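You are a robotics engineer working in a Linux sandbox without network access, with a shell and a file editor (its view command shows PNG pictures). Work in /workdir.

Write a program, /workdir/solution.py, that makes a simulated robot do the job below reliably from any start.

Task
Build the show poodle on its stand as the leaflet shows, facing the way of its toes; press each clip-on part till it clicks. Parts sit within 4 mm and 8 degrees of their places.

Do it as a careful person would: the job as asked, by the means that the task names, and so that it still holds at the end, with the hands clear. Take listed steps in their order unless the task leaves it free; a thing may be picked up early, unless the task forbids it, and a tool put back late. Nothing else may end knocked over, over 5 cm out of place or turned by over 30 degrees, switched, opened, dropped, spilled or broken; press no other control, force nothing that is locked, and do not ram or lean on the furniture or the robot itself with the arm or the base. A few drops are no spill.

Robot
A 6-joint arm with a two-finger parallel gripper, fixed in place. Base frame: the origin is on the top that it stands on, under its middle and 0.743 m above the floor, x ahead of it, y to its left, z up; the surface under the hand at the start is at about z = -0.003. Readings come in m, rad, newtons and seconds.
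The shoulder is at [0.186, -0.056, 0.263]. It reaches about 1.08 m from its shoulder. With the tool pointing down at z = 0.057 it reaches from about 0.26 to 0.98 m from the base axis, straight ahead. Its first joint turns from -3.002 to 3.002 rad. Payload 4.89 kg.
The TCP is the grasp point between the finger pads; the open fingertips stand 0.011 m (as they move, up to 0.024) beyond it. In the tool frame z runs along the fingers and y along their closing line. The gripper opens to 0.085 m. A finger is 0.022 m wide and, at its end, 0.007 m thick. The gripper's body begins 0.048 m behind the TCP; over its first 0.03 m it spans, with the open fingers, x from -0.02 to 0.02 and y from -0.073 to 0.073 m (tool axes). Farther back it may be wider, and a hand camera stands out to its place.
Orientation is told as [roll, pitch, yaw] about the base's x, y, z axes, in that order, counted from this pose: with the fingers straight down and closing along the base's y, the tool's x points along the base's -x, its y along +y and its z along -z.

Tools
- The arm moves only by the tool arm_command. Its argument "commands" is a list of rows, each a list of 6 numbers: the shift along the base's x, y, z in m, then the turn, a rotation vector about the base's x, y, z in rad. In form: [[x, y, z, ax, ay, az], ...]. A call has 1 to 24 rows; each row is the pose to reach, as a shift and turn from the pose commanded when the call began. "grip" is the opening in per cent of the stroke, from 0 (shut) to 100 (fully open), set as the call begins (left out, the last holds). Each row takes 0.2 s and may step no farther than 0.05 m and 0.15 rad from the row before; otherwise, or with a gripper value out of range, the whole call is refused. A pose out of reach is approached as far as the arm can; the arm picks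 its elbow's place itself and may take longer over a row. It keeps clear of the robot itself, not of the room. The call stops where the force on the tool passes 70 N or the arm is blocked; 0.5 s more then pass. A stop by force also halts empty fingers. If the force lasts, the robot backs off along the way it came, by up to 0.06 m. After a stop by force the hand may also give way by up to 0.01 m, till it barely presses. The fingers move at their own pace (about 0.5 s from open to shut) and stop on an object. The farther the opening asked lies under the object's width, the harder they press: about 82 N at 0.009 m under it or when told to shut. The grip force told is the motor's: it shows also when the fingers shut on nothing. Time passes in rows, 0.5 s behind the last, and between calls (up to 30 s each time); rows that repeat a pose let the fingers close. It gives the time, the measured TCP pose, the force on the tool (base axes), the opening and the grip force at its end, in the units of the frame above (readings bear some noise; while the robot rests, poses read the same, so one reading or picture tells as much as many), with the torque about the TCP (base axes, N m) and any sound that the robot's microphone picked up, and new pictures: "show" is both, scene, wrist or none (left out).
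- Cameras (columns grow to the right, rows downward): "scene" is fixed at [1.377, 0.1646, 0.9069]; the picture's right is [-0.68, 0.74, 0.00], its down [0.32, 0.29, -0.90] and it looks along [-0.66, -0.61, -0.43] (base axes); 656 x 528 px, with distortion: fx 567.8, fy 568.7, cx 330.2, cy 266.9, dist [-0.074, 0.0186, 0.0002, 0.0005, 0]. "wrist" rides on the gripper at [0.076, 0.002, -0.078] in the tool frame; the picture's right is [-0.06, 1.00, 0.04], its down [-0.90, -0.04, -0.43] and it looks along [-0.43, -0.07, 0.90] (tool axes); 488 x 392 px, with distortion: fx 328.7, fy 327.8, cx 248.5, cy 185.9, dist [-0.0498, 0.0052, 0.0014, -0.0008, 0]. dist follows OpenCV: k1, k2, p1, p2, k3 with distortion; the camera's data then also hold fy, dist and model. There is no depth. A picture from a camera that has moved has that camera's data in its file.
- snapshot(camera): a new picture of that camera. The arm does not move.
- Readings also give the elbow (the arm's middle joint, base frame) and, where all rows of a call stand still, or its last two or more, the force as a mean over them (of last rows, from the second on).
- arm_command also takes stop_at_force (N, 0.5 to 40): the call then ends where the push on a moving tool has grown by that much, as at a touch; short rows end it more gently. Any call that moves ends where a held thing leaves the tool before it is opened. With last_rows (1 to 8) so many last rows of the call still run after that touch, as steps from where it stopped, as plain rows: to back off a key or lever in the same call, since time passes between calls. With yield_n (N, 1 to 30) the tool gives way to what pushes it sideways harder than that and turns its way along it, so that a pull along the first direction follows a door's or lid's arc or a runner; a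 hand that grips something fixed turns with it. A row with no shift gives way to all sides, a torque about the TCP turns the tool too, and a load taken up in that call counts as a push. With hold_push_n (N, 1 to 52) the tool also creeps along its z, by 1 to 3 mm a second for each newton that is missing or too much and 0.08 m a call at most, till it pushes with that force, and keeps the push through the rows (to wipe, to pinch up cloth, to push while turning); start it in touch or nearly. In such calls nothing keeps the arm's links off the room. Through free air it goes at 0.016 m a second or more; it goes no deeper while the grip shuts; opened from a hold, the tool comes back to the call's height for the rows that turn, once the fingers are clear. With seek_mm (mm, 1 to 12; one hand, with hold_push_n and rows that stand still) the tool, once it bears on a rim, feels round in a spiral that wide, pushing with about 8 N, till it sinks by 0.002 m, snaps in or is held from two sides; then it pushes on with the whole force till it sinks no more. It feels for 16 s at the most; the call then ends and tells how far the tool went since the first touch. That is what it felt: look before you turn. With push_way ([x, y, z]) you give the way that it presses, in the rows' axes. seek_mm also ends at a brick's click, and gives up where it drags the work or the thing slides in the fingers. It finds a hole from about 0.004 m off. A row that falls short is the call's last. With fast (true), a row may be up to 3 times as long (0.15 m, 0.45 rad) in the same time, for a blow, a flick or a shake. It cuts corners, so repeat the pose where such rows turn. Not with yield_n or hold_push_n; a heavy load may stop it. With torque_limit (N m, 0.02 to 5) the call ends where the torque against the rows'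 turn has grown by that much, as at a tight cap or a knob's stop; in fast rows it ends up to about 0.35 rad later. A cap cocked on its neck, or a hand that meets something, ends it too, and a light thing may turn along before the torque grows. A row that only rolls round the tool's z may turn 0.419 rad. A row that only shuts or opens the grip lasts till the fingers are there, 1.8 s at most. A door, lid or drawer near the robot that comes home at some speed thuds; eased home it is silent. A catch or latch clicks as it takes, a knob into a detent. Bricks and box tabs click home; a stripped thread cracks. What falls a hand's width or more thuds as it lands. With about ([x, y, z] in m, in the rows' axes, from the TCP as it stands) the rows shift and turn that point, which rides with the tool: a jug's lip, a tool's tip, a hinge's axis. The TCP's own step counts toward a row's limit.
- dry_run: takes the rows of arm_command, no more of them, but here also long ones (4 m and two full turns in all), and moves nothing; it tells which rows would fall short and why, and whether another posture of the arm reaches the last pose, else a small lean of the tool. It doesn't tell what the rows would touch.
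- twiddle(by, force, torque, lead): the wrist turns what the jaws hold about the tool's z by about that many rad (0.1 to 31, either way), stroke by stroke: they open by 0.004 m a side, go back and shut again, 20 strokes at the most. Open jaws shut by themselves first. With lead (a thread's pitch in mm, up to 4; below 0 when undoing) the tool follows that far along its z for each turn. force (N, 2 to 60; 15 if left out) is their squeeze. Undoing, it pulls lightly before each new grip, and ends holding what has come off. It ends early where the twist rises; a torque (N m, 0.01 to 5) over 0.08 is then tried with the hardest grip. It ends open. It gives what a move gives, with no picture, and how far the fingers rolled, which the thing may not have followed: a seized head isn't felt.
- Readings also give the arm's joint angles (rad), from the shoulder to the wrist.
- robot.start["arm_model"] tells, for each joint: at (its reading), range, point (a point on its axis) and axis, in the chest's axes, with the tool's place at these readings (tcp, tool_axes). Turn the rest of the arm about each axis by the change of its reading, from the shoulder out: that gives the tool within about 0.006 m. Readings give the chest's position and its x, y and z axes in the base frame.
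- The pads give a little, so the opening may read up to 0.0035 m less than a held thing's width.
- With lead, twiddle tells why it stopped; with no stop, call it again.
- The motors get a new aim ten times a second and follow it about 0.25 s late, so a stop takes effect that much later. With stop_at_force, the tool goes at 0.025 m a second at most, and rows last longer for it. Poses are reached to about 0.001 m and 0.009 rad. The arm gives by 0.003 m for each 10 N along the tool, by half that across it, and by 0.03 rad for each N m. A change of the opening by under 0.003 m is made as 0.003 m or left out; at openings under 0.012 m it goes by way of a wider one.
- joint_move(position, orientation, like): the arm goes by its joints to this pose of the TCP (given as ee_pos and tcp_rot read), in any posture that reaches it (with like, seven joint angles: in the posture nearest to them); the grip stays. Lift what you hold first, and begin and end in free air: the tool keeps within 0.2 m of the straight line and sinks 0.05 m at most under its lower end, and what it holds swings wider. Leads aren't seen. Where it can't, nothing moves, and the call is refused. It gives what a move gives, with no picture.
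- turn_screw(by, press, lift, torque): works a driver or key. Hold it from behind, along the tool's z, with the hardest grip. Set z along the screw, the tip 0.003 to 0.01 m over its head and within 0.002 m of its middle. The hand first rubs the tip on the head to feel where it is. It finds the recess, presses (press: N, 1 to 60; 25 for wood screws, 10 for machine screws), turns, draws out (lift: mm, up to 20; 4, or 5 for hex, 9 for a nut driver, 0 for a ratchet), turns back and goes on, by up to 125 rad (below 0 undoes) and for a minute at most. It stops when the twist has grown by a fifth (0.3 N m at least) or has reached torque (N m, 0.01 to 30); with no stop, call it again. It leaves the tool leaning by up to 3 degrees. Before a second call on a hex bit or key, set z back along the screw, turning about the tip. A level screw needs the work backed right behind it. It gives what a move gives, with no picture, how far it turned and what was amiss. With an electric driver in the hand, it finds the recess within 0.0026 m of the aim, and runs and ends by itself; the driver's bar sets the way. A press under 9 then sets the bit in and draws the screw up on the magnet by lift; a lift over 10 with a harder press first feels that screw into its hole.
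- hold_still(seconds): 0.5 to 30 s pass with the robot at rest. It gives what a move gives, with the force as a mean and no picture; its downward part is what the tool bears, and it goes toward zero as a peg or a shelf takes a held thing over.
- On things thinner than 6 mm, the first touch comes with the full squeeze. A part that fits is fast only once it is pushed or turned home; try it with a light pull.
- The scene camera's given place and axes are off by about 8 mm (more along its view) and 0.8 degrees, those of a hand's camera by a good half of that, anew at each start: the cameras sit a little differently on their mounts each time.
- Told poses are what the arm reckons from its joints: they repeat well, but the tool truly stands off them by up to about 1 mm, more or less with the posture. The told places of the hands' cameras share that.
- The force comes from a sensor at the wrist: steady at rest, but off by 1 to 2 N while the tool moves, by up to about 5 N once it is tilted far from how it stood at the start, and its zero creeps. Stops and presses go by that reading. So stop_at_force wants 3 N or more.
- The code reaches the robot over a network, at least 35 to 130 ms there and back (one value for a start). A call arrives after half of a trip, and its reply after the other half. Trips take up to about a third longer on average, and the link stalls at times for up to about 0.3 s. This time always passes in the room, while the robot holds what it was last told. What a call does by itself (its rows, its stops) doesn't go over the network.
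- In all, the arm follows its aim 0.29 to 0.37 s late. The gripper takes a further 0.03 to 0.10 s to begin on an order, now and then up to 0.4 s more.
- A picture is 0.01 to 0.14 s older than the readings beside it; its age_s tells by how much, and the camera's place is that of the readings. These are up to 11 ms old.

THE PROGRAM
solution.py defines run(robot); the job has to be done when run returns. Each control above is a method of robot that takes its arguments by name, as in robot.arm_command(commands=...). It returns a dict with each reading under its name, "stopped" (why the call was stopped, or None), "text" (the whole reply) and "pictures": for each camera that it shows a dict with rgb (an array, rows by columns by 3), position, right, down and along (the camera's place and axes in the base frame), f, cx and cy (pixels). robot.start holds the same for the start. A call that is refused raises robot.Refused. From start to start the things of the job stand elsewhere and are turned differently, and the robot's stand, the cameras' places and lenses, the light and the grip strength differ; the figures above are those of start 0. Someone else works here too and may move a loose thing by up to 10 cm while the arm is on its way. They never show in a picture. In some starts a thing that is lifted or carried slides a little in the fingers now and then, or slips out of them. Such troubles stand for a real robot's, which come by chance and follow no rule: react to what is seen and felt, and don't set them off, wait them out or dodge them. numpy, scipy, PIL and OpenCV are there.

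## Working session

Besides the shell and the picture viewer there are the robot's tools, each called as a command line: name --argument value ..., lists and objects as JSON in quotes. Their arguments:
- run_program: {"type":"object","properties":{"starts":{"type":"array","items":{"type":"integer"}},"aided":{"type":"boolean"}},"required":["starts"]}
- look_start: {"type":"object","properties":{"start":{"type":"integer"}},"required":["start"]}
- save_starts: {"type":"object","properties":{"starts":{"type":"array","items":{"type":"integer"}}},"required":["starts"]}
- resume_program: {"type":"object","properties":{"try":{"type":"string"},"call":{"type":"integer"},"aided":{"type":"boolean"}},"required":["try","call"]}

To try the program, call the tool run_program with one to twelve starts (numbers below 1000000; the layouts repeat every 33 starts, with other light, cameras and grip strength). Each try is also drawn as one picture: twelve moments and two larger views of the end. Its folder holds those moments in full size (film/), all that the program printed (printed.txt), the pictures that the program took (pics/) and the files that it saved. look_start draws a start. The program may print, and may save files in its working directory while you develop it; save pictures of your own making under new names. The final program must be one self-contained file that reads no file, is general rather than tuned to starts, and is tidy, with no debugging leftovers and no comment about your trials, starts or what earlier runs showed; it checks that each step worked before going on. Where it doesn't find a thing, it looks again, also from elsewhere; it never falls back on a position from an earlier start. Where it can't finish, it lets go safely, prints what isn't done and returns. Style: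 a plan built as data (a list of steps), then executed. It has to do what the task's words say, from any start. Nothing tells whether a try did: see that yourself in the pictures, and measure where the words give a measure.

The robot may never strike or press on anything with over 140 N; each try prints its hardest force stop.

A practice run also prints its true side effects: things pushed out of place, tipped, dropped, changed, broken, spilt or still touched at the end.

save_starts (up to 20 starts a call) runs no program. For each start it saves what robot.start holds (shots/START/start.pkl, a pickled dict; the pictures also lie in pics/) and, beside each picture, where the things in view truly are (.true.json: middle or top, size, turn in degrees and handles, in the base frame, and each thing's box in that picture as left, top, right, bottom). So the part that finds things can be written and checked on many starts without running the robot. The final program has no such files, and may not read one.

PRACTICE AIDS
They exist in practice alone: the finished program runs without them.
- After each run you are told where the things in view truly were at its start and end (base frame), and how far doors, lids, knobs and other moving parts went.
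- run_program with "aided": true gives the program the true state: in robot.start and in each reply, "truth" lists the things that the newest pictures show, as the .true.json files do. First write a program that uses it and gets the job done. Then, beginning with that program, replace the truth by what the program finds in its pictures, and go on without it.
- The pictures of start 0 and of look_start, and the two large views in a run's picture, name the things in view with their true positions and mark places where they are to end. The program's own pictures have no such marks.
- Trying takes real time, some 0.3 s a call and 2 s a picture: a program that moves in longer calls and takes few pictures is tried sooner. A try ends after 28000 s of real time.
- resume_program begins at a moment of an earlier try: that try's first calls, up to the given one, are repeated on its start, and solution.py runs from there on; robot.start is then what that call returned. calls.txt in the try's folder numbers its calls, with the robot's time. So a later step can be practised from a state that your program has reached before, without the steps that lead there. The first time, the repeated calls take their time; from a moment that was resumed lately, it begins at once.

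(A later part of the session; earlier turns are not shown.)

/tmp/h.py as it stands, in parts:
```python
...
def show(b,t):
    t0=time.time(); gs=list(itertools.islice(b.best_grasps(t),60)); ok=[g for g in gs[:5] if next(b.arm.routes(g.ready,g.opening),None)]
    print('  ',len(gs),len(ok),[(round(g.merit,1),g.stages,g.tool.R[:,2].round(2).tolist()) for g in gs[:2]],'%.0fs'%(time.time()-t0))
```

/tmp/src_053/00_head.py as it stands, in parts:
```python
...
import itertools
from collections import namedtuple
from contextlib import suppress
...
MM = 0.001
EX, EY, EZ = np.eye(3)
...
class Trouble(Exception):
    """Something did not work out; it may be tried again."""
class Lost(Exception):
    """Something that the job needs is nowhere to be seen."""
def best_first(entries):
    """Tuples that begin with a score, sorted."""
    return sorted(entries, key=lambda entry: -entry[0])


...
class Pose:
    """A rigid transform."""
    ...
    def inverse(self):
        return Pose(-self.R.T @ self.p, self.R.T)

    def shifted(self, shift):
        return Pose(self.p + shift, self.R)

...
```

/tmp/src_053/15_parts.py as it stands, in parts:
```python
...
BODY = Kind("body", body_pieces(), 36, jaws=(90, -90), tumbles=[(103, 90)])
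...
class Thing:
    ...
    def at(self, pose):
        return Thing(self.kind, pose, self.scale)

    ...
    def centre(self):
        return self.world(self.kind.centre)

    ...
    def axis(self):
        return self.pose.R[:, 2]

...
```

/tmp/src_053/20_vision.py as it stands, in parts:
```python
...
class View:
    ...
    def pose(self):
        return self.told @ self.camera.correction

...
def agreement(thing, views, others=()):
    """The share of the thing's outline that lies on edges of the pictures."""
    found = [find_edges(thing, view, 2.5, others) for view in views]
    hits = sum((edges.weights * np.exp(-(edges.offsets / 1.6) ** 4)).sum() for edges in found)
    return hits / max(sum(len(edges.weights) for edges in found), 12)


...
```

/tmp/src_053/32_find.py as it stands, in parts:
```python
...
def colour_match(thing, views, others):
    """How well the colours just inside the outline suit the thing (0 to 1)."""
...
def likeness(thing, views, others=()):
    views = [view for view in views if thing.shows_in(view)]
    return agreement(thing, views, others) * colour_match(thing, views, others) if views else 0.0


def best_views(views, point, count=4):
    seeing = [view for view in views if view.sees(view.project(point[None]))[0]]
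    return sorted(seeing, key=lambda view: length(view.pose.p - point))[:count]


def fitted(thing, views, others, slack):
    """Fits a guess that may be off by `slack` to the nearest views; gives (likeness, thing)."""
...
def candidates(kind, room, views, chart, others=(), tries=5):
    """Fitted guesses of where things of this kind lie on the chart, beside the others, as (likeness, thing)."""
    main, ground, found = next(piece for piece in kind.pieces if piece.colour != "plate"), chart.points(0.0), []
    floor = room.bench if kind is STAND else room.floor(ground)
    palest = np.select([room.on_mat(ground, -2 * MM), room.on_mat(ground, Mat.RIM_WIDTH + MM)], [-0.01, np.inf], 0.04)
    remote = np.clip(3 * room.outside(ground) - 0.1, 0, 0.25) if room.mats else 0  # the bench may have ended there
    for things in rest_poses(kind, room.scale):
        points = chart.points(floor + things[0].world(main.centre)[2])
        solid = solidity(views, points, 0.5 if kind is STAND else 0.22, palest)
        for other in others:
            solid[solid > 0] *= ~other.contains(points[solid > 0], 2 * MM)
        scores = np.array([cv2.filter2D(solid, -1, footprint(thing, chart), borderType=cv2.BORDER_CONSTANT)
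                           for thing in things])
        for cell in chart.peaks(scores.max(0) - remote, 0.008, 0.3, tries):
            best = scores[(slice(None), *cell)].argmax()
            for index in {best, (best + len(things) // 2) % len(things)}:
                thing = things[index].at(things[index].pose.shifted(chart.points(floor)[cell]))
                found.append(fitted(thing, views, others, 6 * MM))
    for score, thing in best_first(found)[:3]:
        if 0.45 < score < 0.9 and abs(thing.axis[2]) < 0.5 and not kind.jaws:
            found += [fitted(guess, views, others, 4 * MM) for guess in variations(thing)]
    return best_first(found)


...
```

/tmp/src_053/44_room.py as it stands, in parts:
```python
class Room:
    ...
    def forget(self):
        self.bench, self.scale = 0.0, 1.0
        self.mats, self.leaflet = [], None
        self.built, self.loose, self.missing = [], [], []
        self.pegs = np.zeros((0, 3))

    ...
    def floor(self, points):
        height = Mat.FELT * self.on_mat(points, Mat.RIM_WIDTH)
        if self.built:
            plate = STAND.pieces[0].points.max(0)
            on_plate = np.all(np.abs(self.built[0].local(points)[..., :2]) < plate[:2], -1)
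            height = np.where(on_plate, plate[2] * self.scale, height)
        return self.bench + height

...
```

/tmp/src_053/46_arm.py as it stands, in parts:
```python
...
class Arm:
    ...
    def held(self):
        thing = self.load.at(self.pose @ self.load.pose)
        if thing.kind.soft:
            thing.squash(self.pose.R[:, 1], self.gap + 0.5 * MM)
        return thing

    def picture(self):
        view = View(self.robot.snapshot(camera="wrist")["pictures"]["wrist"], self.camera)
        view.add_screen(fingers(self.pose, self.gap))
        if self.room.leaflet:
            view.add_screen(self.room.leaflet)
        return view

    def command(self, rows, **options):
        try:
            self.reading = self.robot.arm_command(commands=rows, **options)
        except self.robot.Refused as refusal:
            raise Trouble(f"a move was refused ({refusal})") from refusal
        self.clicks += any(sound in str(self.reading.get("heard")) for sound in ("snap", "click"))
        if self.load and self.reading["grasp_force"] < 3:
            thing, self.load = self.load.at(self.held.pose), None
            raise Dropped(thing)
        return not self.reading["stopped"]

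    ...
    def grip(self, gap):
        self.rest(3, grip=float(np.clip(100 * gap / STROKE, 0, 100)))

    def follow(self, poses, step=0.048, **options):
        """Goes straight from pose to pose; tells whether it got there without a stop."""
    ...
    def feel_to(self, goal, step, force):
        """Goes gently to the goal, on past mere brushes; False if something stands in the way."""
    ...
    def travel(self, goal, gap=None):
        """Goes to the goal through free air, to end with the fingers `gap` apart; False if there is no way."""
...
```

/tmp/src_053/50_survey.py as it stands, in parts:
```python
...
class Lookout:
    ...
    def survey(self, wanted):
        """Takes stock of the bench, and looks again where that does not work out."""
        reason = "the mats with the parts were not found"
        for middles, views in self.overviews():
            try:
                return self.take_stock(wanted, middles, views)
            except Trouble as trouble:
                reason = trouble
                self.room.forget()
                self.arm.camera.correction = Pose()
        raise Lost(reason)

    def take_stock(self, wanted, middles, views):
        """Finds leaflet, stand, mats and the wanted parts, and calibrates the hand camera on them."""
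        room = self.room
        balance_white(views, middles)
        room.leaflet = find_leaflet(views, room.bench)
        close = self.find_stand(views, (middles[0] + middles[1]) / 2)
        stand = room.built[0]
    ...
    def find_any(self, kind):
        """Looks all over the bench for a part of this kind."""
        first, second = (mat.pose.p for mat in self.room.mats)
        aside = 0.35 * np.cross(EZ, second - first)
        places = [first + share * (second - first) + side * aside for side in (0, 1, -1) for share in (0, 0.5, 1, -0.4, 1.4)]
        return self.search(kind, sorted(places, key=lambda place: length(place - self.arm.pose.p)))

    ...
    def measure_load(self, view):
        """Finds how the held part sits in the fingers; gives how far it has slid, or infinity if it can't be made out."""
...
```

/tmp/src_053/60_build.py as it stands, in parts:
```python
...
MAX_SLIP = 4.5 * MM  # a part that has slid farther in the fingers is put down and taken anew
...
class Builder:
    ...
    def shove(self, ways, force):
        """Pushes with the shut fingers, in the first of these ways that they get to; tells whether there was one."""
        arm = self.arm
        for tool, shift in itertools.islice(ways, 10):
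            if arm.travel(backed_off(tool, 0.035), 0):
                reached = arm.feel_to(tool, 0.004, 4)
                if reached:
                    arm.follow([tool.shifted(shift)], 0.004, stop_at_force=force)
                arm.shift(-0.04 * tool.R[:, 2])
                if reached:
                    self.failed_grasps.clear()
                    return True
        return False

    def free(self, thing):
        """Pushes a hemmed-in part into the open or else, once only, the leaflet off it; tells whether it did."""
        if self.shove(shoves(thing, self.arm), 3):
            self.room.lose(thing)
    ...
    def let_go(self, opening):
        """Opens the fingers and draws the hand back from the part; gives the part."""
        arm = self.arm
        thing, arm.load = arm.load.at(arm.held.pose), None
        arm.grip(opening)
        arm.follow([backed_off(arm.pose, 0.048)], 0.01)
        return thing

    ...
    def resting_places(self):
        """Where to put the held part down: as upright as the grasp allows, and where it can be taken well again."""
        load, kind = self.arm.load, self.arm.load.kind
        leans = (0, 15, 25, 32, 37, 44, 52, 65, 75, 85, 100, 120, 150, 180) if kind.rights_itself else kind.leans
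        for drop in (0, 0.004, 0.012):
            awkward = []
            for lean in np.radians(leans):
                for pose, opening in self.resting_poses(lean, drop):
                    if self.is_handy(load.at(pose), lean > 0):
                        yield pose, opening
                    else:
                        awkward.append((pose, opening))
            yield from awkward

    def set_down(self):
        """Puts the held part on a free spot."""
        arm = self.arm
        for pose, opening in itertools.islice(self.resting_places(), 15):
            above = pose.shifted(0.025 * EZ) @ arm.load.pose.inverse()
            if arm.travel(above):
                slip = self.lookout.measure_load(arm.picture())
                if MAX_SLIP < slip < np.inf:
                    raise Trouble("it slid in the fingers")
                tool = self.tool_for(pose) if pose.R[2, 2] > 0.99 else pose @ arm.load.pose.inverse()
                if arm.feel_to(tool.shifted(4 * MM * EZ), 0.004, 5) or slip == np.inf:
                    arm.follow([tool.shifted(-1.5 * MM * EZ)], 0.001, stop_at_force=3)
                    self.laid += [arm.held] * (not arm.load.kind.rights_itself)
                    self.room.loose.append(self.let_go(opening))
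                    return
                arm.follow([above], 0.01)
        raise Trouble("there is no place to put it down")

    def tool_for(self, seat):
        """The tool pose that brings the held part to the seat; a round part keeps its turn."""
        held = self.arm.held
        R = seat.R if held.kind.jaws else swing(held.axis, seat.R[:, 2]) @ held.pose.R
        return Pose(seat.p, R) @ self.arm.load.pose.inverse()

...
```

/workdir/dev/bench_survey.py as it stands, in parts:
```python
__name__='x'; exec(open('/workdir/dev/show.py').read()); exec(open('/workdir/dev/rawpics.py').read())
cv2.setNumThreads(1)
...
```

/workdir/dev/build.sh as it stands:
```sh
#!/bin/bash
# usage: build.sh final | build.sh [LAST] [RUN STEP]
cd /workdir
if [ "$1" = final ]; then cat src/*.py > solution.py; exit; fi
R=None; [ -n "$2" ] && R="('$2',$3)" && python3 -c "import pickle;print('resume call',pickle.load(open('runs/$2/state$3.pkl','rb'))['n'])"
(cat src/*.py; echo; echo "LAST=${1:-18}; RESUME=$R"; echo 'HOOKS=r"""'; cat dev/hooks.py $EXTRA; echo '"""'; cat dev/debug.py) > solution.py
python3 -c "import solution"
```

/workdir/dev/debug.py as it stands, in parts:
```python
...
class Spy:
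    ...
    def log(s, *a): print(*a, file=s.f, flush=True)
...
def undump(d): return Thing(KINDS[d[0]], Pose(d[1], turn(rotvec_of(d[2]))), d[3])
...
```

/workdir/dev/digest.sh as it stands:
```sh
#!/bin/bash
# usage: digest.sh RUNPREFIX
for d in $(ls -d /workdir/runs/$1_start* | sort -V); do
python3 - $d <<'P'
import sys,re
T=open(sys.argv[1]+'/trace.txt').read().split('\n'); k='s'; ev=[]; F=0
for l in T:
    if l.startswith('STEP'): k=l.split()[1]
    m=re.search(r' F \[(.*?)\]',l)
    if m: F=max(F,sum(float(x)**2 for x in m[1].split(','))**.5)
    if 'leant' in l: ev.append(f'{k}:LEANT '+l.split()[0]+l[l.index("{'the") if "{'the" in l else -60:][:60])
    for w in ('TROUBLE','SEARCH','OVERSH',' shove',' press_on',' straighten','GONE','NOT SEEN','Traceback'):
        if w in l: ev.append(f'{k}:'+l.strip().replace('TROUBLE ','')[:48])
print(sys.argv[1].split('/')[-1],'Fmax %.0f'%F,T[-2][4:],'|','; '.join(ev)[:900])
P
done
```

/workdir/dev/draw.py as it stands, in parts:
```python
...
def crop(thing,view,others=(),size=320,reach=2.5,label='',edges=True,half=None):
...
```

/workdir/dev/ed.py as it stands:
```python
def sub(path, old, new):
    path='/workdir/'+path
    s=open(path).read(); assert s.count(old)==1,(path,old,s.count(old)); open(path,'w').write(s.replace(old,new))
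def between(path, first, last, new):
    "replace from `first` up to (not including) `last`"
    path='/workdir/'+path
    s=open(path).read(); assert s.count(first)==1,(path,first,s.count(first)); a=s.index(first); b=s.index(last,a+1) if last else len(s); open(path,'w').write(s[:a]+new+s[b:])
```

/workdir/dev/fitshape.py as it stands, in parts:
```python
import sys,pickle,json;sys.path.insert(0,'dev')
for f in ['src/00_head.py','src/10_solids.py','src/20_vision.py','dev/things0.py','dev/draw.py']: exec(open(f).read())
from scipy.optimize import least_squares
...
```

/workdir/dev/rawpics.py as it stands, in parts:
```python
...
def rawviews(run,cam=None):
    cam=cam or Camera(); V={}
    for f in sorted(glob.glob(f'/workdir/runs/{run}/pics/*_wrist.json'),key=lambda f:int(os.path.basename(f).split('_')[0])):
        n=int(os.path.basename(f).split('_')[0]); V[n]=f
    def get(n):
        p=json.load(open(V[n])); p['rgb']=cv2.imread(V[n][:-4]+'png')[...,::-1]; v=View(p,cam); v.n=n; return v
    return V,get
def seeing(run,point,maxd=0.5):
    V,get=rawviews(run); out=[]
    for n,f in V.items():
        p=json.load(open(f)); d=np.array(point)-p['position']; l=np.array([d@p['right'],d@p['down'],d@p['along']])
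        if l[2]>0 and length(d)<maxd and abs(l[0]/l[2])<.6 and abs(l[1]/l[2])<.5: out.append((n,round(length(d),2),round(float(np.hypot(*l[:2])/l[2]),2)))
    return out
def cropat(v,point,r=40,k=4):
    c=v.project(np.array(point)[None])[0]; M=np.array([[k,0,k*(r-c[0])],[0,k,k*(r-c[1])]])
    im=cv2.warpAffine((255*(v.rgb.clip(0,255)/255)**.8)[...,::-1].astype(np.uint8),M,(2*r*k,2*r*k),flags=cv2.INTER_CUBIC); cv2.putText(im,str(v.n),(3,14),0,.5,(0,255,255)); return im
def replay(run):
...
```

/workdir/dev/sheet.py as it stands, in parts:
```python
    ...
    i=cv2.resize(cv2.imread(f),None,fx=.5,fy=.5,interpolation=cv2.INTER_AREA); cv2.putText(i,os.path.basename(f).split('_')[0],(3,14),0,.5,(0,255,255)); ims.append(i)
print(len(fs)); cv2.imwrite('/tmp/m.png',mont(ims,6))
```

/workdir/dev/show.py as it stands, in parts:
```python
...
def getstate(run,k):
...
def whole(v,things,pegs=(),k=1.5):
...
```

```bash
cd /workdir && sed -n 142,174p src/20_vision.py; cat > /tmp/k.py <<'E'
__name__='x'; exec(open('/workdir/dev/show.py').read()); exec(open('/workdir/dev/rawpics.py').read())
_c=candidates; G=[]
def candidates(kind,room,views,chart,others=(),tries=5):
    r=_c(kind,room,views,chart,others,tries)
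    if kind is BODY: print([(round(s,2),(t.centre*1e3).round().tolist(),t.pose.R[:,0].round(1).tolist()) for s,t in r[:3]]); G.extend((s,t,views) for s,t in r[:1])
    return r
b,V,get=replay('054_start3035')
s,t,views=best_first(G)[0]; vs=best_views(views,t.centre)
print([round(agreement(t,[v],b.room.things),2) for v in vs],colour_match(t,vs,b.room.things))
ims=[crop(t,v,b.room.things,label=str(v.n)) for v in vs]
V,get=rawviews('054_start3030'); P=(.6185,-.3484,.0055); S=[x for x in seeing('054_start3030',P,.7) if x[0]<18]; print(S)
im2=[cropat(get(n),P) for n,_,_ in S[-4:]]
cv2.imwrite('/tmp/m.png',np.vstack([np.hstack(ims),np.hstack(im2)]))
E
python3 /tmp/k.py; grep -h "measure body" runs/05*/trace.txt runs/03[5-9]*/trace.txt | grep -o "like.*" | sort | uniq -c | tr '\n' ';'
```

```text
def find_edges(thing, view, reach, others=()):
    """Looks for the picture's edge within `reach` pixels across each point of the outline."""
    points, normals, colours = outline(thing, view, others)
    pixels = view.project(thing.world(points))
    steps = np.arange(-np.ceil(reach) - 2, np.ceil(reach) + 2.1, 0.5)
    across = pixels[:, None] + steps[:, None] * normals[:, None]
    along = normals[:, None, ::-1] * [1, -1]
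    profile = sum(sample(view.planes, across + k * along) for k in (-1, 0, 1)) / 3
    level = ndimage.gaussian_filter1d(profile[..., 0], 4, axis=1, mode="nearest") + 25
    fall = -2 * ndimage.gaussian_filter1d(profile, 1.4, axis=1, order=1, mode="nearest")
    light, warm, yellow = np.moveaxis(fall, 2, 0)
    kind = colours[:, None]
    warm = np.where(kind == "post", -warm, warm)
    coloured = np.sqrt(np.maximum(warm, -0.4 * warm) ** 2 + (0.6 * yellow) ** 2 + (0.14 * light) ** 2)
    strength = np.select([kind == "bore", kind == "plate"], [-0.2 * light - 0.2 * warm, -0.2 * light], coloured).clip(0)
    peak = np.zeros(strength.shape, bool)
    peak[:, 1:-1] = (strength[:, 1:-1] > strength[:, :-2]) & (strength[:, 1:-1] >= strength[:, 2:])
    contrast = strength / level
    merit = peak * (np.abs(steps) <= reach) * contrast / (contrast + 0.06) * np.exp(-0.7 * (steps / reach) ** 2)
    rows, best = np.arange(len(points)), merit.argmax(1).clip(1, len(steps) - 2)
    before, at, after = (strength[rows, best + k] for k in (-1, 0, 1))
    offsets = steps[best] + (0.25 * (before - after) / np.minimum(before - 2 * at + after, -1e-6)).clip(-0.5, 0.5)
    weights = np.clip((contrast[rows, best] - 0.008) / 0.022, 0, 1) * (merit[rows, best] > 0)
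    return Edges(points, normals, pixels + offsets[:, None] * normals, weights, offsets)


def agreement(thing, views, others=()):
    """The share of the thing's outline that lies on edges of the pictures."""
    found = [find_edges(thing, view, 2.5, others) for view in views]
    hits = sum((edges.weights * np.exp(-(edges.offsets / 1.6) ** 4)).sum() for edges in found)
    return hits / max(sum(len(edges.weights) for edges in found), 12)


[(np.float64(0.19), [659.0, -509.0, 12.0], [0.2, 1.0, -0.1]), (np.float64(0.12), [704.0, -143.0, 26.0], [-0.1, -1.0, -0.0]), (np.float64(0.12), [672.0, -369.0, 17.0], [0.1, 1.0, 0.0])]
[(np.float64(0.41), [502.0, -939.0, 35.0], [1.0, -0.3, -0.1]), (np.float64(0.41), [511.0, -914.0, 64.0], [0.9, -0.3, -0.1]), (np.float64(0.41), [501.0, -939.0, 36.0], [-1.0, 0.3, 0.0])]
[(np.float64(0.23), [656.0, -533.0, 11.0], [0.2, 1.0, -0.0]), (np.float64(0.21), [655.0, -531.0, 16.0], [-0.2, -1.0, 0.1]), (np.float64(0.19), [659.0, -509.0, 12.0], [0.2, 1.0, -0.1])]
[(np.float64(0.41), [502.0, -939.0, 35.0], [1.0, -0.3, -0.1]), (np.float64(0.41), [511.0, -914.0, 64.0], [0.9, -0.3, -0.1]), (np.float64(0.41), [501.0, -939.0, 36.0], [-1.0, 0.3, 0.0])]
[np.float64(0.41), np.float64(0.48), np.float64(0.51), np.float64(0.33)] 0.969811320754717
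[]
      1 like 0.75 views 3;      1 like 0.77 views 3;      3 like 0.78 views 3;      2 like 0.79 views 2;      1 like 0.80 views 2;      1 like 0.80 views 3;      2 like 0.81 views 2;      1 like 0.81 views 3;      2 like 0.82 views 2;      1 like 0.82 views 3;      4 like 0.83 views 2;      4 like 0.85 views 2;      2 like 0.86 views 2;      1 like 0.87 views 2;      3 like 0.88 views 2;      2 like 0.89 views 2;      1 like 0.90 views 2;      1 like 0.91 views 2;Traceback (most recent call last):
  File "/tmp/k.py", line 13, in <module>
    cv2.imwrite('/tmp/m.png',np.vstack([np.hstack(ims),np.hstack(im2)]))
                                                       ~~~~~~~~~^^^^^
    return _nx.concatenate(arrs, 1, dtype=dtype, casting=casting)
           ~~~~~~~~~~~~~~~^^^^^^^^^^^^^^^^^^^^^^^^^^^^^^^^^^^^^^^
ValueError: need at least one array to concatenate
```

View /tmp/m.png

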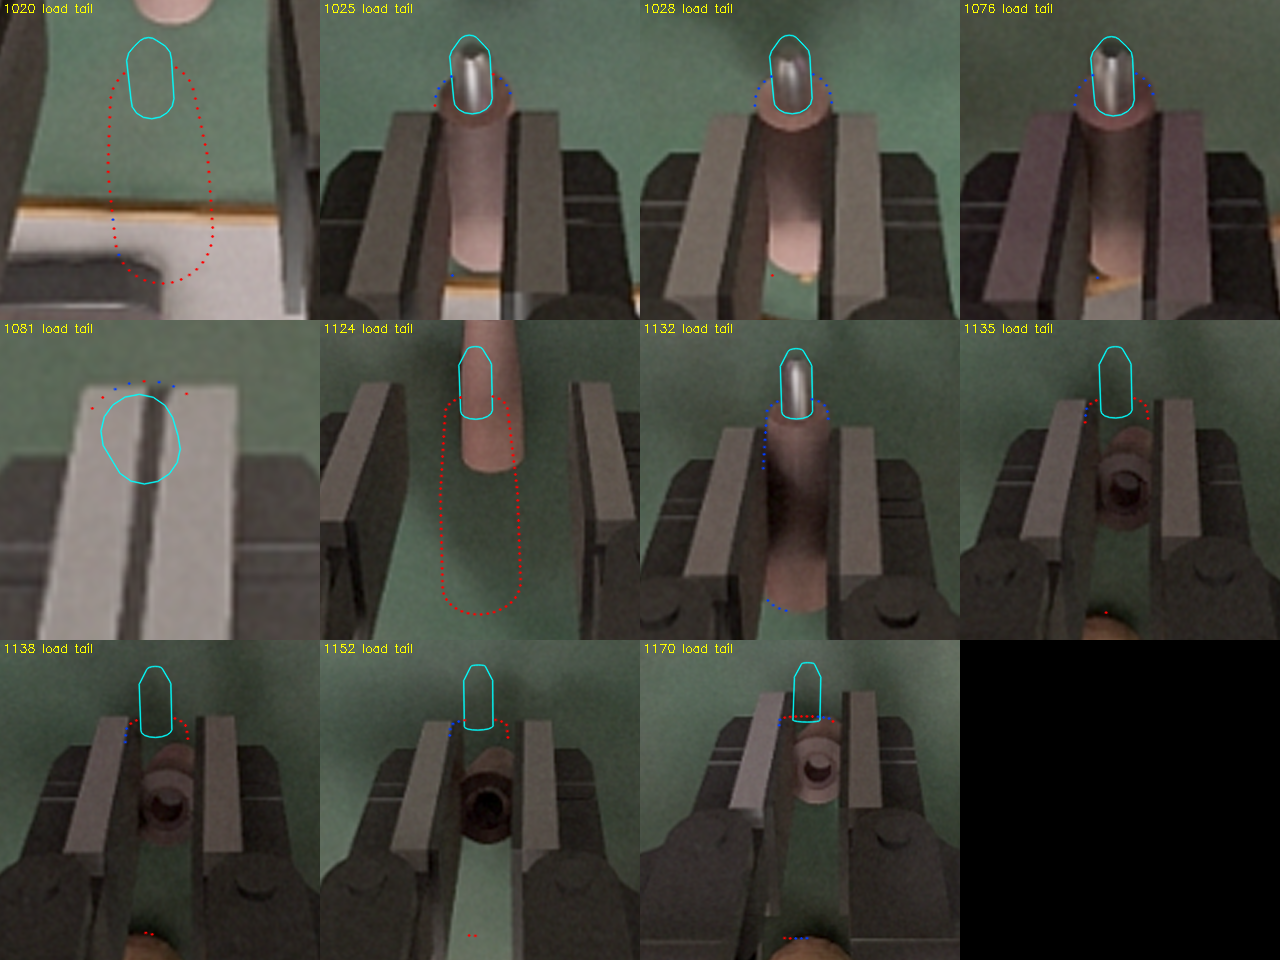

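```bash
cd /workdir && sed -i '/^V,get=rawviews/,$d' /tmp/k.py && cat >> /tmp/k.py <<'E'
t=getstate('054_start3035',9); f=[f for f in pickle.load(open('runs/054_start3035/log.pkl','rb'))[1] if f[2][0]=='body'][0]; t=undump(f[2])
print(likeness(t,vs,b.room.things))
ims=[crop(t,v,b.room.things,label=str(v.n)) for v in vs]
V,get=rawviews('054_start3030'); print(list(V)[:20])
im2=[cv2.resize(whole(get(n),[],np.array([(.6185,-.3484,.0055)]),1),(320,257)) for n in [n for n in V if n>1][7:11]]
cv2.imwrite('/tmp/m.png',np.vstack([np.hstack(ims),np.hstack(im2)]))
E
python3 /tmp/k.py | tail -2
```

```text
0.7949358379970081
[0, 1, 6, 9, 14, 18, 23, 27, 30, 34, 37, 41, 44, 48, 53, 57, 60, 64, 68, 72]
```

View /tmp/m.png

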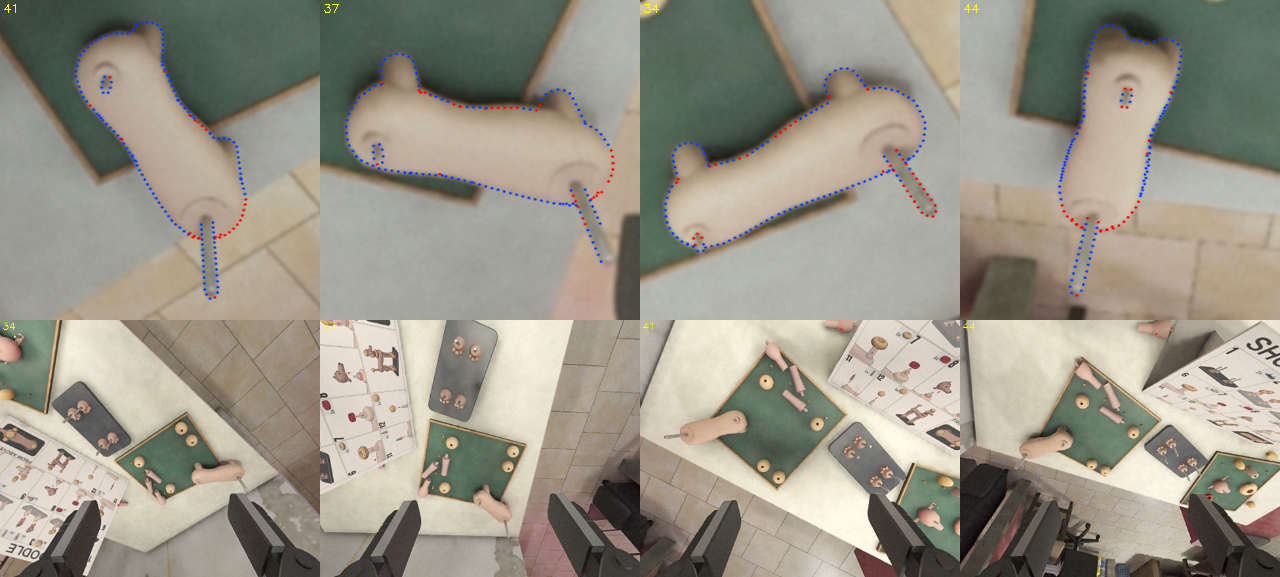

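```bash
cd /workdir && diff -rq src /tmp/src_053; python3 - <<'E'
exec(open('/workdir/dev/ed.py').read())
f='src/32_find.py'
sub(f,'''        if 0.45 < score < 0.9 and abs(thing.axis[2]) < 0.5 and not kind.jaws:
            found +=''','''        if 0.3 < score < 0.8 and kind.jaws:
            found.append(fitted(thing.at(thing.pose), views, others, 9 * MM))
        elif 0.45 < score < 0.9 and abs(thing.axis[2]) < 0.5 and not kind.jaws:
            found +=''')
s='src/50_survey.py'
sub(s,'''            try:
                return self.take_stock(wanted, middles, views)
            except Trouble as trouble:
                reason = trouble
                self.room.forget()
                self.arm.camera.correction = Pose()
        raise Lost(reason)
''','''            try:
                self.take_stock(wanted, middles, views)
                break
            except Trouble as trouble:
                reason = trouble
                self.room.forget()
                self.arm.camera.correction = Pose()
        else:
            raise Lost(reason)
        for kind in (Counter(wanted) - Counter(thing.kind for thing in self.room.loose)).elements():
            with suppress(Trouble):
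                self.find_any(kind)
''')
sub(s,'"""Takes stock of the bench, and looks again where that does not work out."""','"""Takes stock of the bench; looks again where that does not work out, or a part is lacking."""')
sub('src/00_head.py','from collections import namedtuple','from collections import Counter, namedtuple')
sub('src/46_arm.py','if self.load and self.reading["grasp_force"] < 3:','if self.load and (self.reading["grasp_force"] < 3 or self.gap < 1.5 * MM):')
b='src/60_build.py'
sub(b,'for drop in (0, 0.004, 0.012):','for drop in (0, 0.004, 0.012, 0.03):')
between(b,'    def set_down(self):','    def tool_for(','''    def carry_to_rest(self):
        """Brings the held part over a free spot; gives its pose there and the opening to let go with."""
        arm = self.arm
        for pose, opening in itertools.islice(self.resting_places(), 15):
            if arm.travel(pose.shifted(0.025 * EZ) @ arm.load.pose.inverse()):
                return pose, opening
        raise Trouble("there is no place to put it down")

    def set_down(self):
        """Puts the held part on a free spot; if it keeps sliding or landing early, it is let go where it lands."""
        arm, room = self.arm, self.room
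        for tries_left in (2, 1, 0):
            pose, opening = self.carry_to_rest()
            above, slip = arm.pose, self.lookout.measure_load(arm.picture())
            if tries_left and MAX_SLIP < slip < np.inf:
                continue
            tool = self.tool_for(pose) if pose.R[2, 2] > 0.99 else pose @ arm.load.pose.inverse()
            tool = tool if slip <= MAX_SLIP else above.shifted(-0.025 * EZ)
            if arm.feel_to(tool.shifted(4 * MM * EZ), 0.004, 5) or slip == np.inf or not tries_left:
                break
            room.pegs = np.vstack([room.pegs, np.r_[arm.held.centre[:2], room.floor(arm.held.centre)]])
            arm.follow([above.shifted(0.015 * EZ)], 0.01)
        arm.follow([tool.shifted(-1.5 * MM * EZ)], 0.001, stop_at_force=3)
        self.laid += [arm.held] * (not arm.load.kind.rights_itself)
        room.loose.append(self.let_go(opening))

''')
E
python3 /tmp/k.py | cut -c1-200; grep -h "left the tool" runs/0[345]*/trace.txt | cut -c1-130 | grep -o "gap [0-9.]*/[0-9]*" | tr '\n' ';'
```

```text
[(np.float64(0.19), [659.0, -509.0, 12.0], [0.2, 1.0, -0.1]), (np.float64(0.12), [704.0, -143.0, 26.0], [-0.1, -1.0, -0.0]), (np.float64(0.12), [672.0, -369.0, 17.0], [0.1, 1.0, 0.0])]
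[(np.float64(0.79), [513.0, -910.0, 64.0], [1.0, -0.3, -0.1]), (np.float64(0.42), [503.0, -938.0, 38.0], [1.0, -0.3, -0.1]), (np.float64(0.41), [502.0, -939.0, 35.0], [1.0, -0.3, -0.1])]
[(np.float64(0.23), [656.0, -533.0, 11.0], [0.2, 1.0, -0.0]), (np.float64(0.21), [655.0, -531.0, 16.0], [-0.2, -1.0, 0.1]), (np.float64(0.19), [659.0, -509.0, 12.0], [0.2, 1.0, -0.1])]
[(np.float64(0.79), [513.0, -910.0, 64.0], [1.0, -0.3, -0.1]), (np.float64(0.42), [503.0, -938.0, 38.0], [1.0, -0.3, -0.1]), (np.float64(0.41), [502.0, -939.0, 35.0], [1.0, -0.3, -0.1])]
[np.float64(0.0), np.float64(0.0), np.float64(0.0), np.float64(0.0)] 0.0
0.0
[0, 1, 6, 9, 14, 18, 23, 27, 30, 34, 37, 41, 44, 48, 53, 57, 60, 64, 68, 72]
gap 11.2/0;gap 52.0/8;gap 33.3/0;gap 23.5/0;gap 23.2/0;gap 11.3/0;gap 13.6/0;gap 22.6/0;gap 10.4/0;gap 13.3/0;gap 12.0/0;gap 33.1/0;gap 10.8/0;gap 1.1/0;gap 65.3/0;gap 44.5/0;gap 11.2/0;gap 24.4/0;gap 24.0/0;gap 8.4/0;gap 50.8/6;gap 37.2/0;gap 0.0/66;
```

```bash
cd /workdir && dev/build.sh 18 054_start3058 16
```

```text
resume call 983
```

resume_program --try "054_start3058" --call 983 --aided true

```text
start 3058: the program ran to its end; ended at 2384 s after 362 calls; force stops 0; side effects: none; picture: runs/055_start3058/film.png
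truly, at the start (base frame, m): poodle stand middle [0.439, -0.431, 0.028], turned 110.0 degrees; ankle cuff middle [0.464, -0.85, 0.003], turned 15.0 degrees; ankle cuff middle [0.587, -0.561, 0.013], turned 32.0 degrees; ankle cuff middle [0.483, -0.671, 0.011], turned -15.0 degrees; ankle cuff middle [0.503, -0.604, 0.011], turned 40.0 degrees; poodle body middle [0.612, -0.651, 0.048], turned -8.0 degrees; poodle neck middle [0.556, -0.17, 0.017], turned -12.0 degrees; mane ring middle [0.488, -0.06, 0.008], turned -158.0 degrees; model collar middle [0.501, -0.145, 0.003], turned -64.0 degrees; foreleg middle [0.318, -0.818, -0.001], turned -63.0 degrees; foreleg middle [0.405, -0.622, 0.007], turned 62.0 degrees; hind leg middle [0.455, -0.787, 0.032], turned 116.0 degrees; hind leg middle [0.312, -0.762, 0.003], turned -100.0 degrees; poodle head middle [0.441, -0.182, 0.021], turned 148.0 degrees; poodle ear middle [0.368, -0.305, 0.001], turned -8.0 degrees; poodle ear middle [0.333, -0.231, 0.009], turned 65.0 degrees
truly, at the end (base frame, m): poodle stand middle [0.439, -0.43, 0.028], turned 111.0 degrees; ankle cuff middle [0.437, -0.376, 0.033], turned -31.0 degrees; ankle cuff middle [0.405, -0.388, 0.033], turned 102.0 degrees; ankle cuff middle [0.473, -0.472, 0.033], turned -48.0 degrees; ankle cuff middle [0.442, -0.484, 0.033], turned 103.0 degrees; poodle body middle [0.438, -0.428, 0.159], turned 111.0 degrees; poodle neck middle [0.419, -0.379, 0.178], turned -40.0 degrees; mane ring middle [0.419, -0.379, 0.168], turned 178.0 degrees; model collar middle [0.42, -0.378, 0.184], turned -59.0 degrees; foreleg middle [0.405, -0.388, 0.081], turned 25.0 degrees; foreleg middle [0.437, -0.376, 0.081], turned 121.0 degrees; hind leg middle [0.441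, -0.484, 0.081], turned 154.0 degrees; hind leg middle [0.473, -0.472, 0.081], turned 31.0 degrees; poodle head middle [0.415, -0.364, 0.221], turned 110.0 degrees; poodle ear middle [0.451, -0.367, 0.218], turned -20.0 degrees; poodle ear middle [0.388, -0.39, 0.219], turned 91.0 degrees
The poodle is built, and every clip-on part has clicked.
```

```bash
cd /workdir && dev/digest.sh 055; grep -E "^STEP|measure|grasp|^  gap|TROUBLE|load d|seated" runs/055_start3058/trace.txt | sed -E 's/base d \[[^]]*\]//; s/moved \[[^]]*\]//' | cut -c1-110 | head -70
```

```text
055_start3058 Fmax 41 call 1345 t 2384 cpu 169 | 16:it slid in the fingers; 16:the tail slipped out of the fingers; 16:SEARCH tail [ 515.5 -179.2   99.9] 1; 16:the fingers did not get hold of it; 16:the tail slipped out of the fingers; 16:SEARCH tail [ 523.4 -278.1  287.2] 1; 16:it slid in the fingers
STEP 16 tail call 984 t 0 cpu 1
 measure tail [ 369.1 -117.1    4. ]  tilt 91  like 0.97 views 2
 grasp w12.7 o28.7 m-7.3 tilt0 slant91 2
  gap 12.0/78 True
 load d [-0.  -0.1  0.4]  rot [ 0.   0.4 -0.1] slant 90.6 agree 1.00 
 load d [-0.1  0.2  0.4]  rot [-0.  -0.1  0.1] slant 90.7 agree 1.00 
 measure tail [ 404.6 -143.4    4.2]  tilt 94  like 0.96 views 2
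 grasp w12.2 o27.2 m-6.1 tilt25 slant67 1
  gap 8.8/82 True
 load d [4.2 0.  5.7]  rot [ 0.  25.4  0. ] slant 41.8 agree 0.39 
 TROUBLE it slid in the fingers
 load d [1.3 0.  1.1]  rot [-0.  11.5  0. ] slant 30.3 agree 0.51 
 load d [ 0.4 -0.   0.1]  rot [0. 0. 0.] slant 30.3 agree 0.43 
 measure tail [ 501.1 -196.9    4.5]  tilt 92  like 0.99 views 2
 grasp w12.5 o28.4 m-4.0 tilt25 slant66 1
  gap 9.6/82 True
 load d [ 0.2  0.3 -0.4]  rot [ 0.1 -0.2  0.2] slant 66.9 agree 0.89 
  #1057 t1859 21 [15.6  7.8 70. ]  -> [ 512.5 -185.5  122.6] F [1.3, 0.1, -0.9] gap 0.0/65 {'stopped': 'stoppe
 TROUBLE the tail slipped out of the fingers
 measure tail [ 550.1 -148.3    4.4]  tilt 90  like 0.99 views 2
 grasp w43.4 o60.0 m-13.7 tilt25 slant90 2
  gap 33.2/3 False
 TROUBLE the fingers did not get hold of it
 measure tail [ 552.3 -142.7    4.7]  tilt 91  like 0.99 views 2
 grasp w12.8 o22.8 m-11.6 tilt17 slant103 2
  gap 11.2/68 True
 load d [-0.  -0.1  1.3]  rot [-0.1  2.3 -0.3] slant 105.5 agree 0.82 
 load d [-0.1  0.2  1. ]  rot [-0.   1.3 -0.1] slant 106.8 agree 0.88 
 measure tail [ 436.8 -184.2    4.6]  tilt 93  like 0.95 views 2
 grasp w12.5 o28.3 m-3.6 tilt25 slant67 1
  gap 9.6/82 True
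 load d [ 0.   0.4 -1.2]  rot [ 0.1 -1.   0.3] slant 68.2 agree 0.80 
 load d [0.5 0.  0.9]  rot [ 0. -0.  0.] slant 68.3 agree 0.83 
 measure tail [507.6 -95.1  20.6]  tilt 0  like 0.93 views 2
 grasp w12.5 o28.5 m6.5 tilt12 slant12 0
  gap 11.6/82 True
 load d [-0.1  0.2  1.1]  rot [-0.1 -0.4  0. ] slant 11.6 agree 1.00 
  #1161 t2054 21 [ -49.5 -393.   187.8]  -> [ 520.  -282.4  306.8] F [1.4, 0.7, -1.6] gap 0.0/57 {'stopped': '
 TROUBLE the tail slipped out of the fingers
 measure tail [ 485.3 -122.2    4.3]  tilt 92  like 1.00 views 2
 grasp w12.2 o27.2 m-5.7 tilt25 slant66 1
  gap 9.2/82 True
 load d [3.  0.1 9.4]  rot [ 0.  27.4  0. ] slant 39.0 agree 0.45 
 TROUBLE it slid in the fingers
 load d [ 1.4 -0.1  0.5]  rot [-0.  11.5 -0. ] slant 27.5 agree 0.67 
 load d [-0.4 -0.   0.2]  rot [-0.  -0.3 -0. ] slant 27.8 agree 0.68 
 measure tail [ 525.4 -142.9    4. ]  tilt 91  like 0.99 views 2
 grasp w12.5 o28.2 m-4.1 tilt25 slant66 1
  gap 10.0/82 True
 load d [ 1.3  0.1 -0.6]  rot [ 0.1 10.8  0.1] slant 55.6 agree 0.64 
 load d [ 1.1  0.1 -0.5]  rot [0.1 0.1 0.2] slant 55.5 agree 0.81 
 measure tail [ 504.7 -165.3   20.9]  tilt 1  like 0.98 views 2
 grasp w12.7 o28.7 m7.9 tilt1 slant0 0
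  gap 12.4/66 True
 load d [-0.1  0.1  1. ]  rot [-0.1 -0.5 -0. ] slant 0.2 agree 0.83 
 load d [-0.   0.1  0.3]  rot [-0. -0. -0.] slant 0.3 agree 0.64 
 load d [-0.2  0.1  0.1]  rot [-0.1 -0.2  0. ] slant 0.5 agree 0.79 
 seated tail d [ 0.2  0.4 -0.2] rot [ 0.2 -0.  -1. ]  
STEP 17 pompom call 1278 t 2276 cpu 154
 measure pompom [414.7 -62.7  10.3]  tilt 0  like 0.96 views 4
 grasp w27.0 o43.1 m7.8 tilt0 slant0 0
  gap 23.2/49 True
 load d [-0.   0.5  0.2]  rot [0. 0. 0.] slant 0.5 agree 0.88 
 load d [-0.5 -0.  -3.5]  rot [ 0. -0. -0.] slant 0.5 agree 0.90 
 load d [ 0.  -0.  -0.6]  rot [ 0. -0. -0.] slant 0.5 agree 0.88 
 seated pompom d [ 0.4 -0.2  1. ] rot [-0.  -0.   0.7]  
STEP 18 inspect call 1330
```

```bash
cd /workdir && python3 - <<'E'
exec(open('/workdir/dev/ed.py').read())
sub('src/60_build.py','''            return False
        arm.grip(grasp.width - 0.011)
''','''            return False
        if grasp.width < 0.0155 and abs(thing.axis[2]) < 0.3:  # so thin a part wants the tips right down on the ground
            arm.follow([goal.shifted(-2.5 * MM * EZ)], 0.001, stop_at_force=3)
        arm.grip(grasp.width - 0.011)
''')
E
dev/build.sh 17 054_start3058 16
```

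```text
resume call 983
```

resume_program --try "054_start3058" --call 983 --aided true

```text
start 3058: the program ran to its end; ended at 1933 s after 126 calls; force stops 0; side effects: none; picture: runs/056_start3058/film.png
truly, at the start (base frame, m): poodle stand middle [0.439, -0.431, 0.028], turned 110.0 degrees; ankle cuff middle [0.464, -0.85, 0.003], turned 15.0 degrees; ankle cuff middle [0.587, -0.561, 0.013], turned 32.0 degrees; ankle cuff middle [0.483, -0.671, 0.011], turned -15.0 degrees; ankle cuff middle [0.503, -0.604, 0.011], turned 40.0 degrees; poodle body middle [0.612, -0.651, 0.048], turned -8.0 degrees; poodle neck middle [0.556, -0.17, 0.017], turned -12.0 degrees; mane ring middle [0.488, -0.06, 0.008], turned -158.0 degrees; model collar middle [0.501, -0.145, 0.003], turned -64.0 degrees; foreleg middle [0.318, -0.818, -0.001], turned -63.0 degrees; foreleg middle [0.405, -0.622, 0.007], turned 62.0 degrees; hind leg middle [0.455, -0.787, 0.032], turned 116.0 degrees; hind leg middle [0.312, -0.762, 0.003], turned -100.0 degrees; poodle head middle [0.441, -0.182, 0.021], turned 148.0 degrees; poodle ear middle [0.368, -0.305, 0.001], turned -8.0 degrees; poodle ear middle [0.333, -0.231, 0.009], turned 65.0 degrees
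truly, at the end (base frame, m): poodle stand middle [0.439, -0.43, 0.028], turned 111.0 degrees; ankle cuff middle [0.437, -0.376, 0.033], turned -31.0 degrees; ankle cuff middle [0.473, -0.472, 0.033], turned -48.0 degrees; ankle cuff middle [0.442, -0.484, 0.033], turned 103.0 degrees; poodle body middle [0.438, -0.429, 0.159], turned 110.0 degrees; mane ring middle [0.419, -0.379, 0.168], turned 178.0 degrees; model collar middle [0.42, -0.379, 0.184], turned -59.0 degrees; foreleg middle [0.405, -0.388, 0.081], turned 26.0 degrees; foreleg middle [0.437, -0.376, 0.081], turned 121.0 degrees; hind leg middle [0.441, -0.484, 0.081], turned 154.0 degrees; hind leg middle [0.473, -0.472, 0.081], turned 31.0 degrees; poodle head middle [0.415, -0.364, 0.221], turned 110.0 degrees; poodle ear middle [0.451, -0.367, 0.218], turned -20.0 degrees; poodle ear middle [0.388, -0.39, 0.219], turned 91.0 degrees; topknot middle [0.42, -0.378, 0.248], turned 76.0 degrees; poodle tail middle [0.461, -0.49, 0.18], turned -129.0 degrees
Not done: cut short
```

```bash
cd /workdir && grep -A5 "^ grasp" runs/056_start3058/trace.txt | cut -c1-150 | head -32;  grep -E "measure|^  gap|TROUBLE|load d" runs/056_start3058/trace.txt | sed -E 's/base d \[[^]]*\]//; s/moved \[[^]]*\]//' | cut -c1-110
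```

```text
 grasp w12.7 o28.7 m-7.3 tilt0 slant91 2
  #996 t1727 7 [  0.6   0.4 -22.1] {'stop_at_force': 6} -> [ 372.1 -117.2   24.5] F [1.4, 0.1, -0.7] gap 28.4/0 
  #997 t1729 4 [-0.4 -0.  -2.3] {'stop_at_force': 3} -> [ 372.3 -117.4   21.9] F [1.3, 0.0, -0.7] gap 28.4/0 
  #998 t1730 3 [0. 0. 0.] {'grip': 2.1} -> [ 372.2 -117.3   21.8] F [1.1, -0.1, -1.0] gap 12.0/78 
  gap 12.0/78 True
  #999 t1732 4 [ 0.  0. 16.]  -> [ 372.1 -117.2   38.2] F [0.8, 0.3, -1.8] gap 12.0/78 
--
 grasp w12.6 o28.6 m-7.5 tilt0 slant93 2
  #1021 t1777 7 [ -0.3  -0.8 -21.4] {'stop_at_force': 6} -> [ 406.5 -144.6   25.3] F [1.2, 0.3, -0.9] gap 28.4/0 
  #1022 t1779 4 [-0.   0.2 -2.8] {'stop_at_force': 3} -> [ 406.3 -144.6   22.4] F [1.2, 0.0, -0.9] gap 28.4/0 
  #1023 t1780 3 [0. 0. 0.] {'grip': 1.9} -> [ 406.3 -144.6   22.4] F [1.1, 0.3, -1.0] gap 12.0/82 
  gap 12.0/82 True
  #1024 t1782 4 [ 0.  0. 16.]  -> [ 406.7 -144.8   38.4] F [1.1, 0.3, -2.0] gap 12.0/82 
--
 grasp w12.6 o28.5 m-2.7 tilt25 slant66 1
  #1046 t1816 8 [ -6.8  -8.1 -23.1] {'stop_at_force': 6} -> [ 407.2 -144.8   25.6] F [0.7, 0.4, -1.5] gap 28.4/0 
  #1047 t1818 2 [0.3 0.8 0.3]  -> [ 407.9 -144.    25.4] F [0.7, 0.0, -1.4] gap 28.4/0 
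  #1048 t1819 4 [-0.4  0.  -2. ] {'stop_at_force': 3} -> [ 407.9 -143.8   23.7] F [0.8, 0.3, -1.2] gap 28.4/0 
  #1049 t1820 3 [0. 0. 0.] {'grip': 1.9} -> [ 408.1 -144.1   24.3] F [1.4, 0.2, 0.3] gap 11.6/81 
  gap 11.6/81 True
--
 grasp w12.5 o28.6 m7.9 tilt0 slant0 0
  #1073 t1883 13 [  0.1   0.3 -44.9] {'stop_at_force': 6} -> [ 502.8 -174.    33.2] F [1.4, 0.3, -0.9] gap 28.8/0 
  #1074 t1885 3 [0. 0. 0.] {'grip': 1.7} -> [ 502.8 -174.    33.2] F [1.4, 0.2, -0.5] gap 12.4/81 
  gap 12.4/81 True
  #1075 t1887 4 [ 0.  0. 16.]  -> [ 502.4 -173.8   48.9] F [0.7, 0.1, -1.9] gap 12.4/82 
  #1076 t1888 3 [ 0.  0. 20.]  -> [ 502.5 -173.6   69.2] F [1.0, 0.6, -2.2] gap 12.4/81 
 measure tail [ 369.1 -116.9    3.9]  tilt 91 err [-0.9  0.1 -0.1] truetilt 91 like 0.97 views 2
  gap 12.0/78 True
 load d [-0.   0.1  0.2]  rot [ 0.   0.2 -0.1] slant 90.4 agree 0.99 err [-0.  -0.2  0.7] truetilt 91
 load d [-0.4 -0.   0.2]  rot [ 0.   0.1 -0.1] slant 90.3 agree 0.98 err [ 0.4 -0.  -0. ] truetilt 92
 measure tail [ 405.6 -142.4    3.2]  tilt 93 err [-0.4  0.6  0.2] truetilt 91 like 0.93 views 2
  gap 12.0/82 True
 load d [-0.2  0.5  0.1]  rot [0.  0.4 0.5] slant 93.3 agree 0.83 err [-1.1  0.5  0.3] truetilt 91
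 load d [ 0.   0.  -0.1]  rot [ 0.   0.1 -0.1] slant 93.4 agree 0.83 err [-0.1  0.4  0. ] truetilt 89
 measure tail [ 401.5 -148.8    5.9]  tilt 91 err [0.5 0.2 1.9] truetilt 91 like 0.93 views 2
  gap 11.6/81 True
 load d [-0.  -0.   0.6]  rot [-0.   0.7 -0.1] slant 65.4 agree 0.99 err [ 0.4 -0.4  0.4] truetilt 92
 load d [-0.   0.   0.6]  rot [-0.  -0.2 -0. ] slant 65.6 agree 0.99 err [ 0.1 -0.6  0.6] truetilt 2
 measure tail [ 502.9 -173.9   20.2]  tilt 0 err [-0.1  0.1  1.2] truetilt 0 like 0.96 views 2
  gap 12.4/81 True
 load d [-0.2  0.2  0.4]  rot [-0.1 -0.7  0. ] slant 0.6 agree 0.82 err [-0.7 -0.2  0.7] truetilt 0
 load d [-0.2  0.2  0.3]  rot [-0.   1.7 -0. ] slant 1.1 agree 0.64 err [-0.4  0.2  0.3] truetilt 1
 load d [-0.5  0.2  0.3]  rot [ 0.  -0.3  0. ] slant 0.8 agree 0.63 err [-0.2  1.4 -0.5] truetilt 2
```

```bash
cd /workdir && cp -r src /tmp/src_057 && dev/build.sh 18
```

```text
(no output)
```

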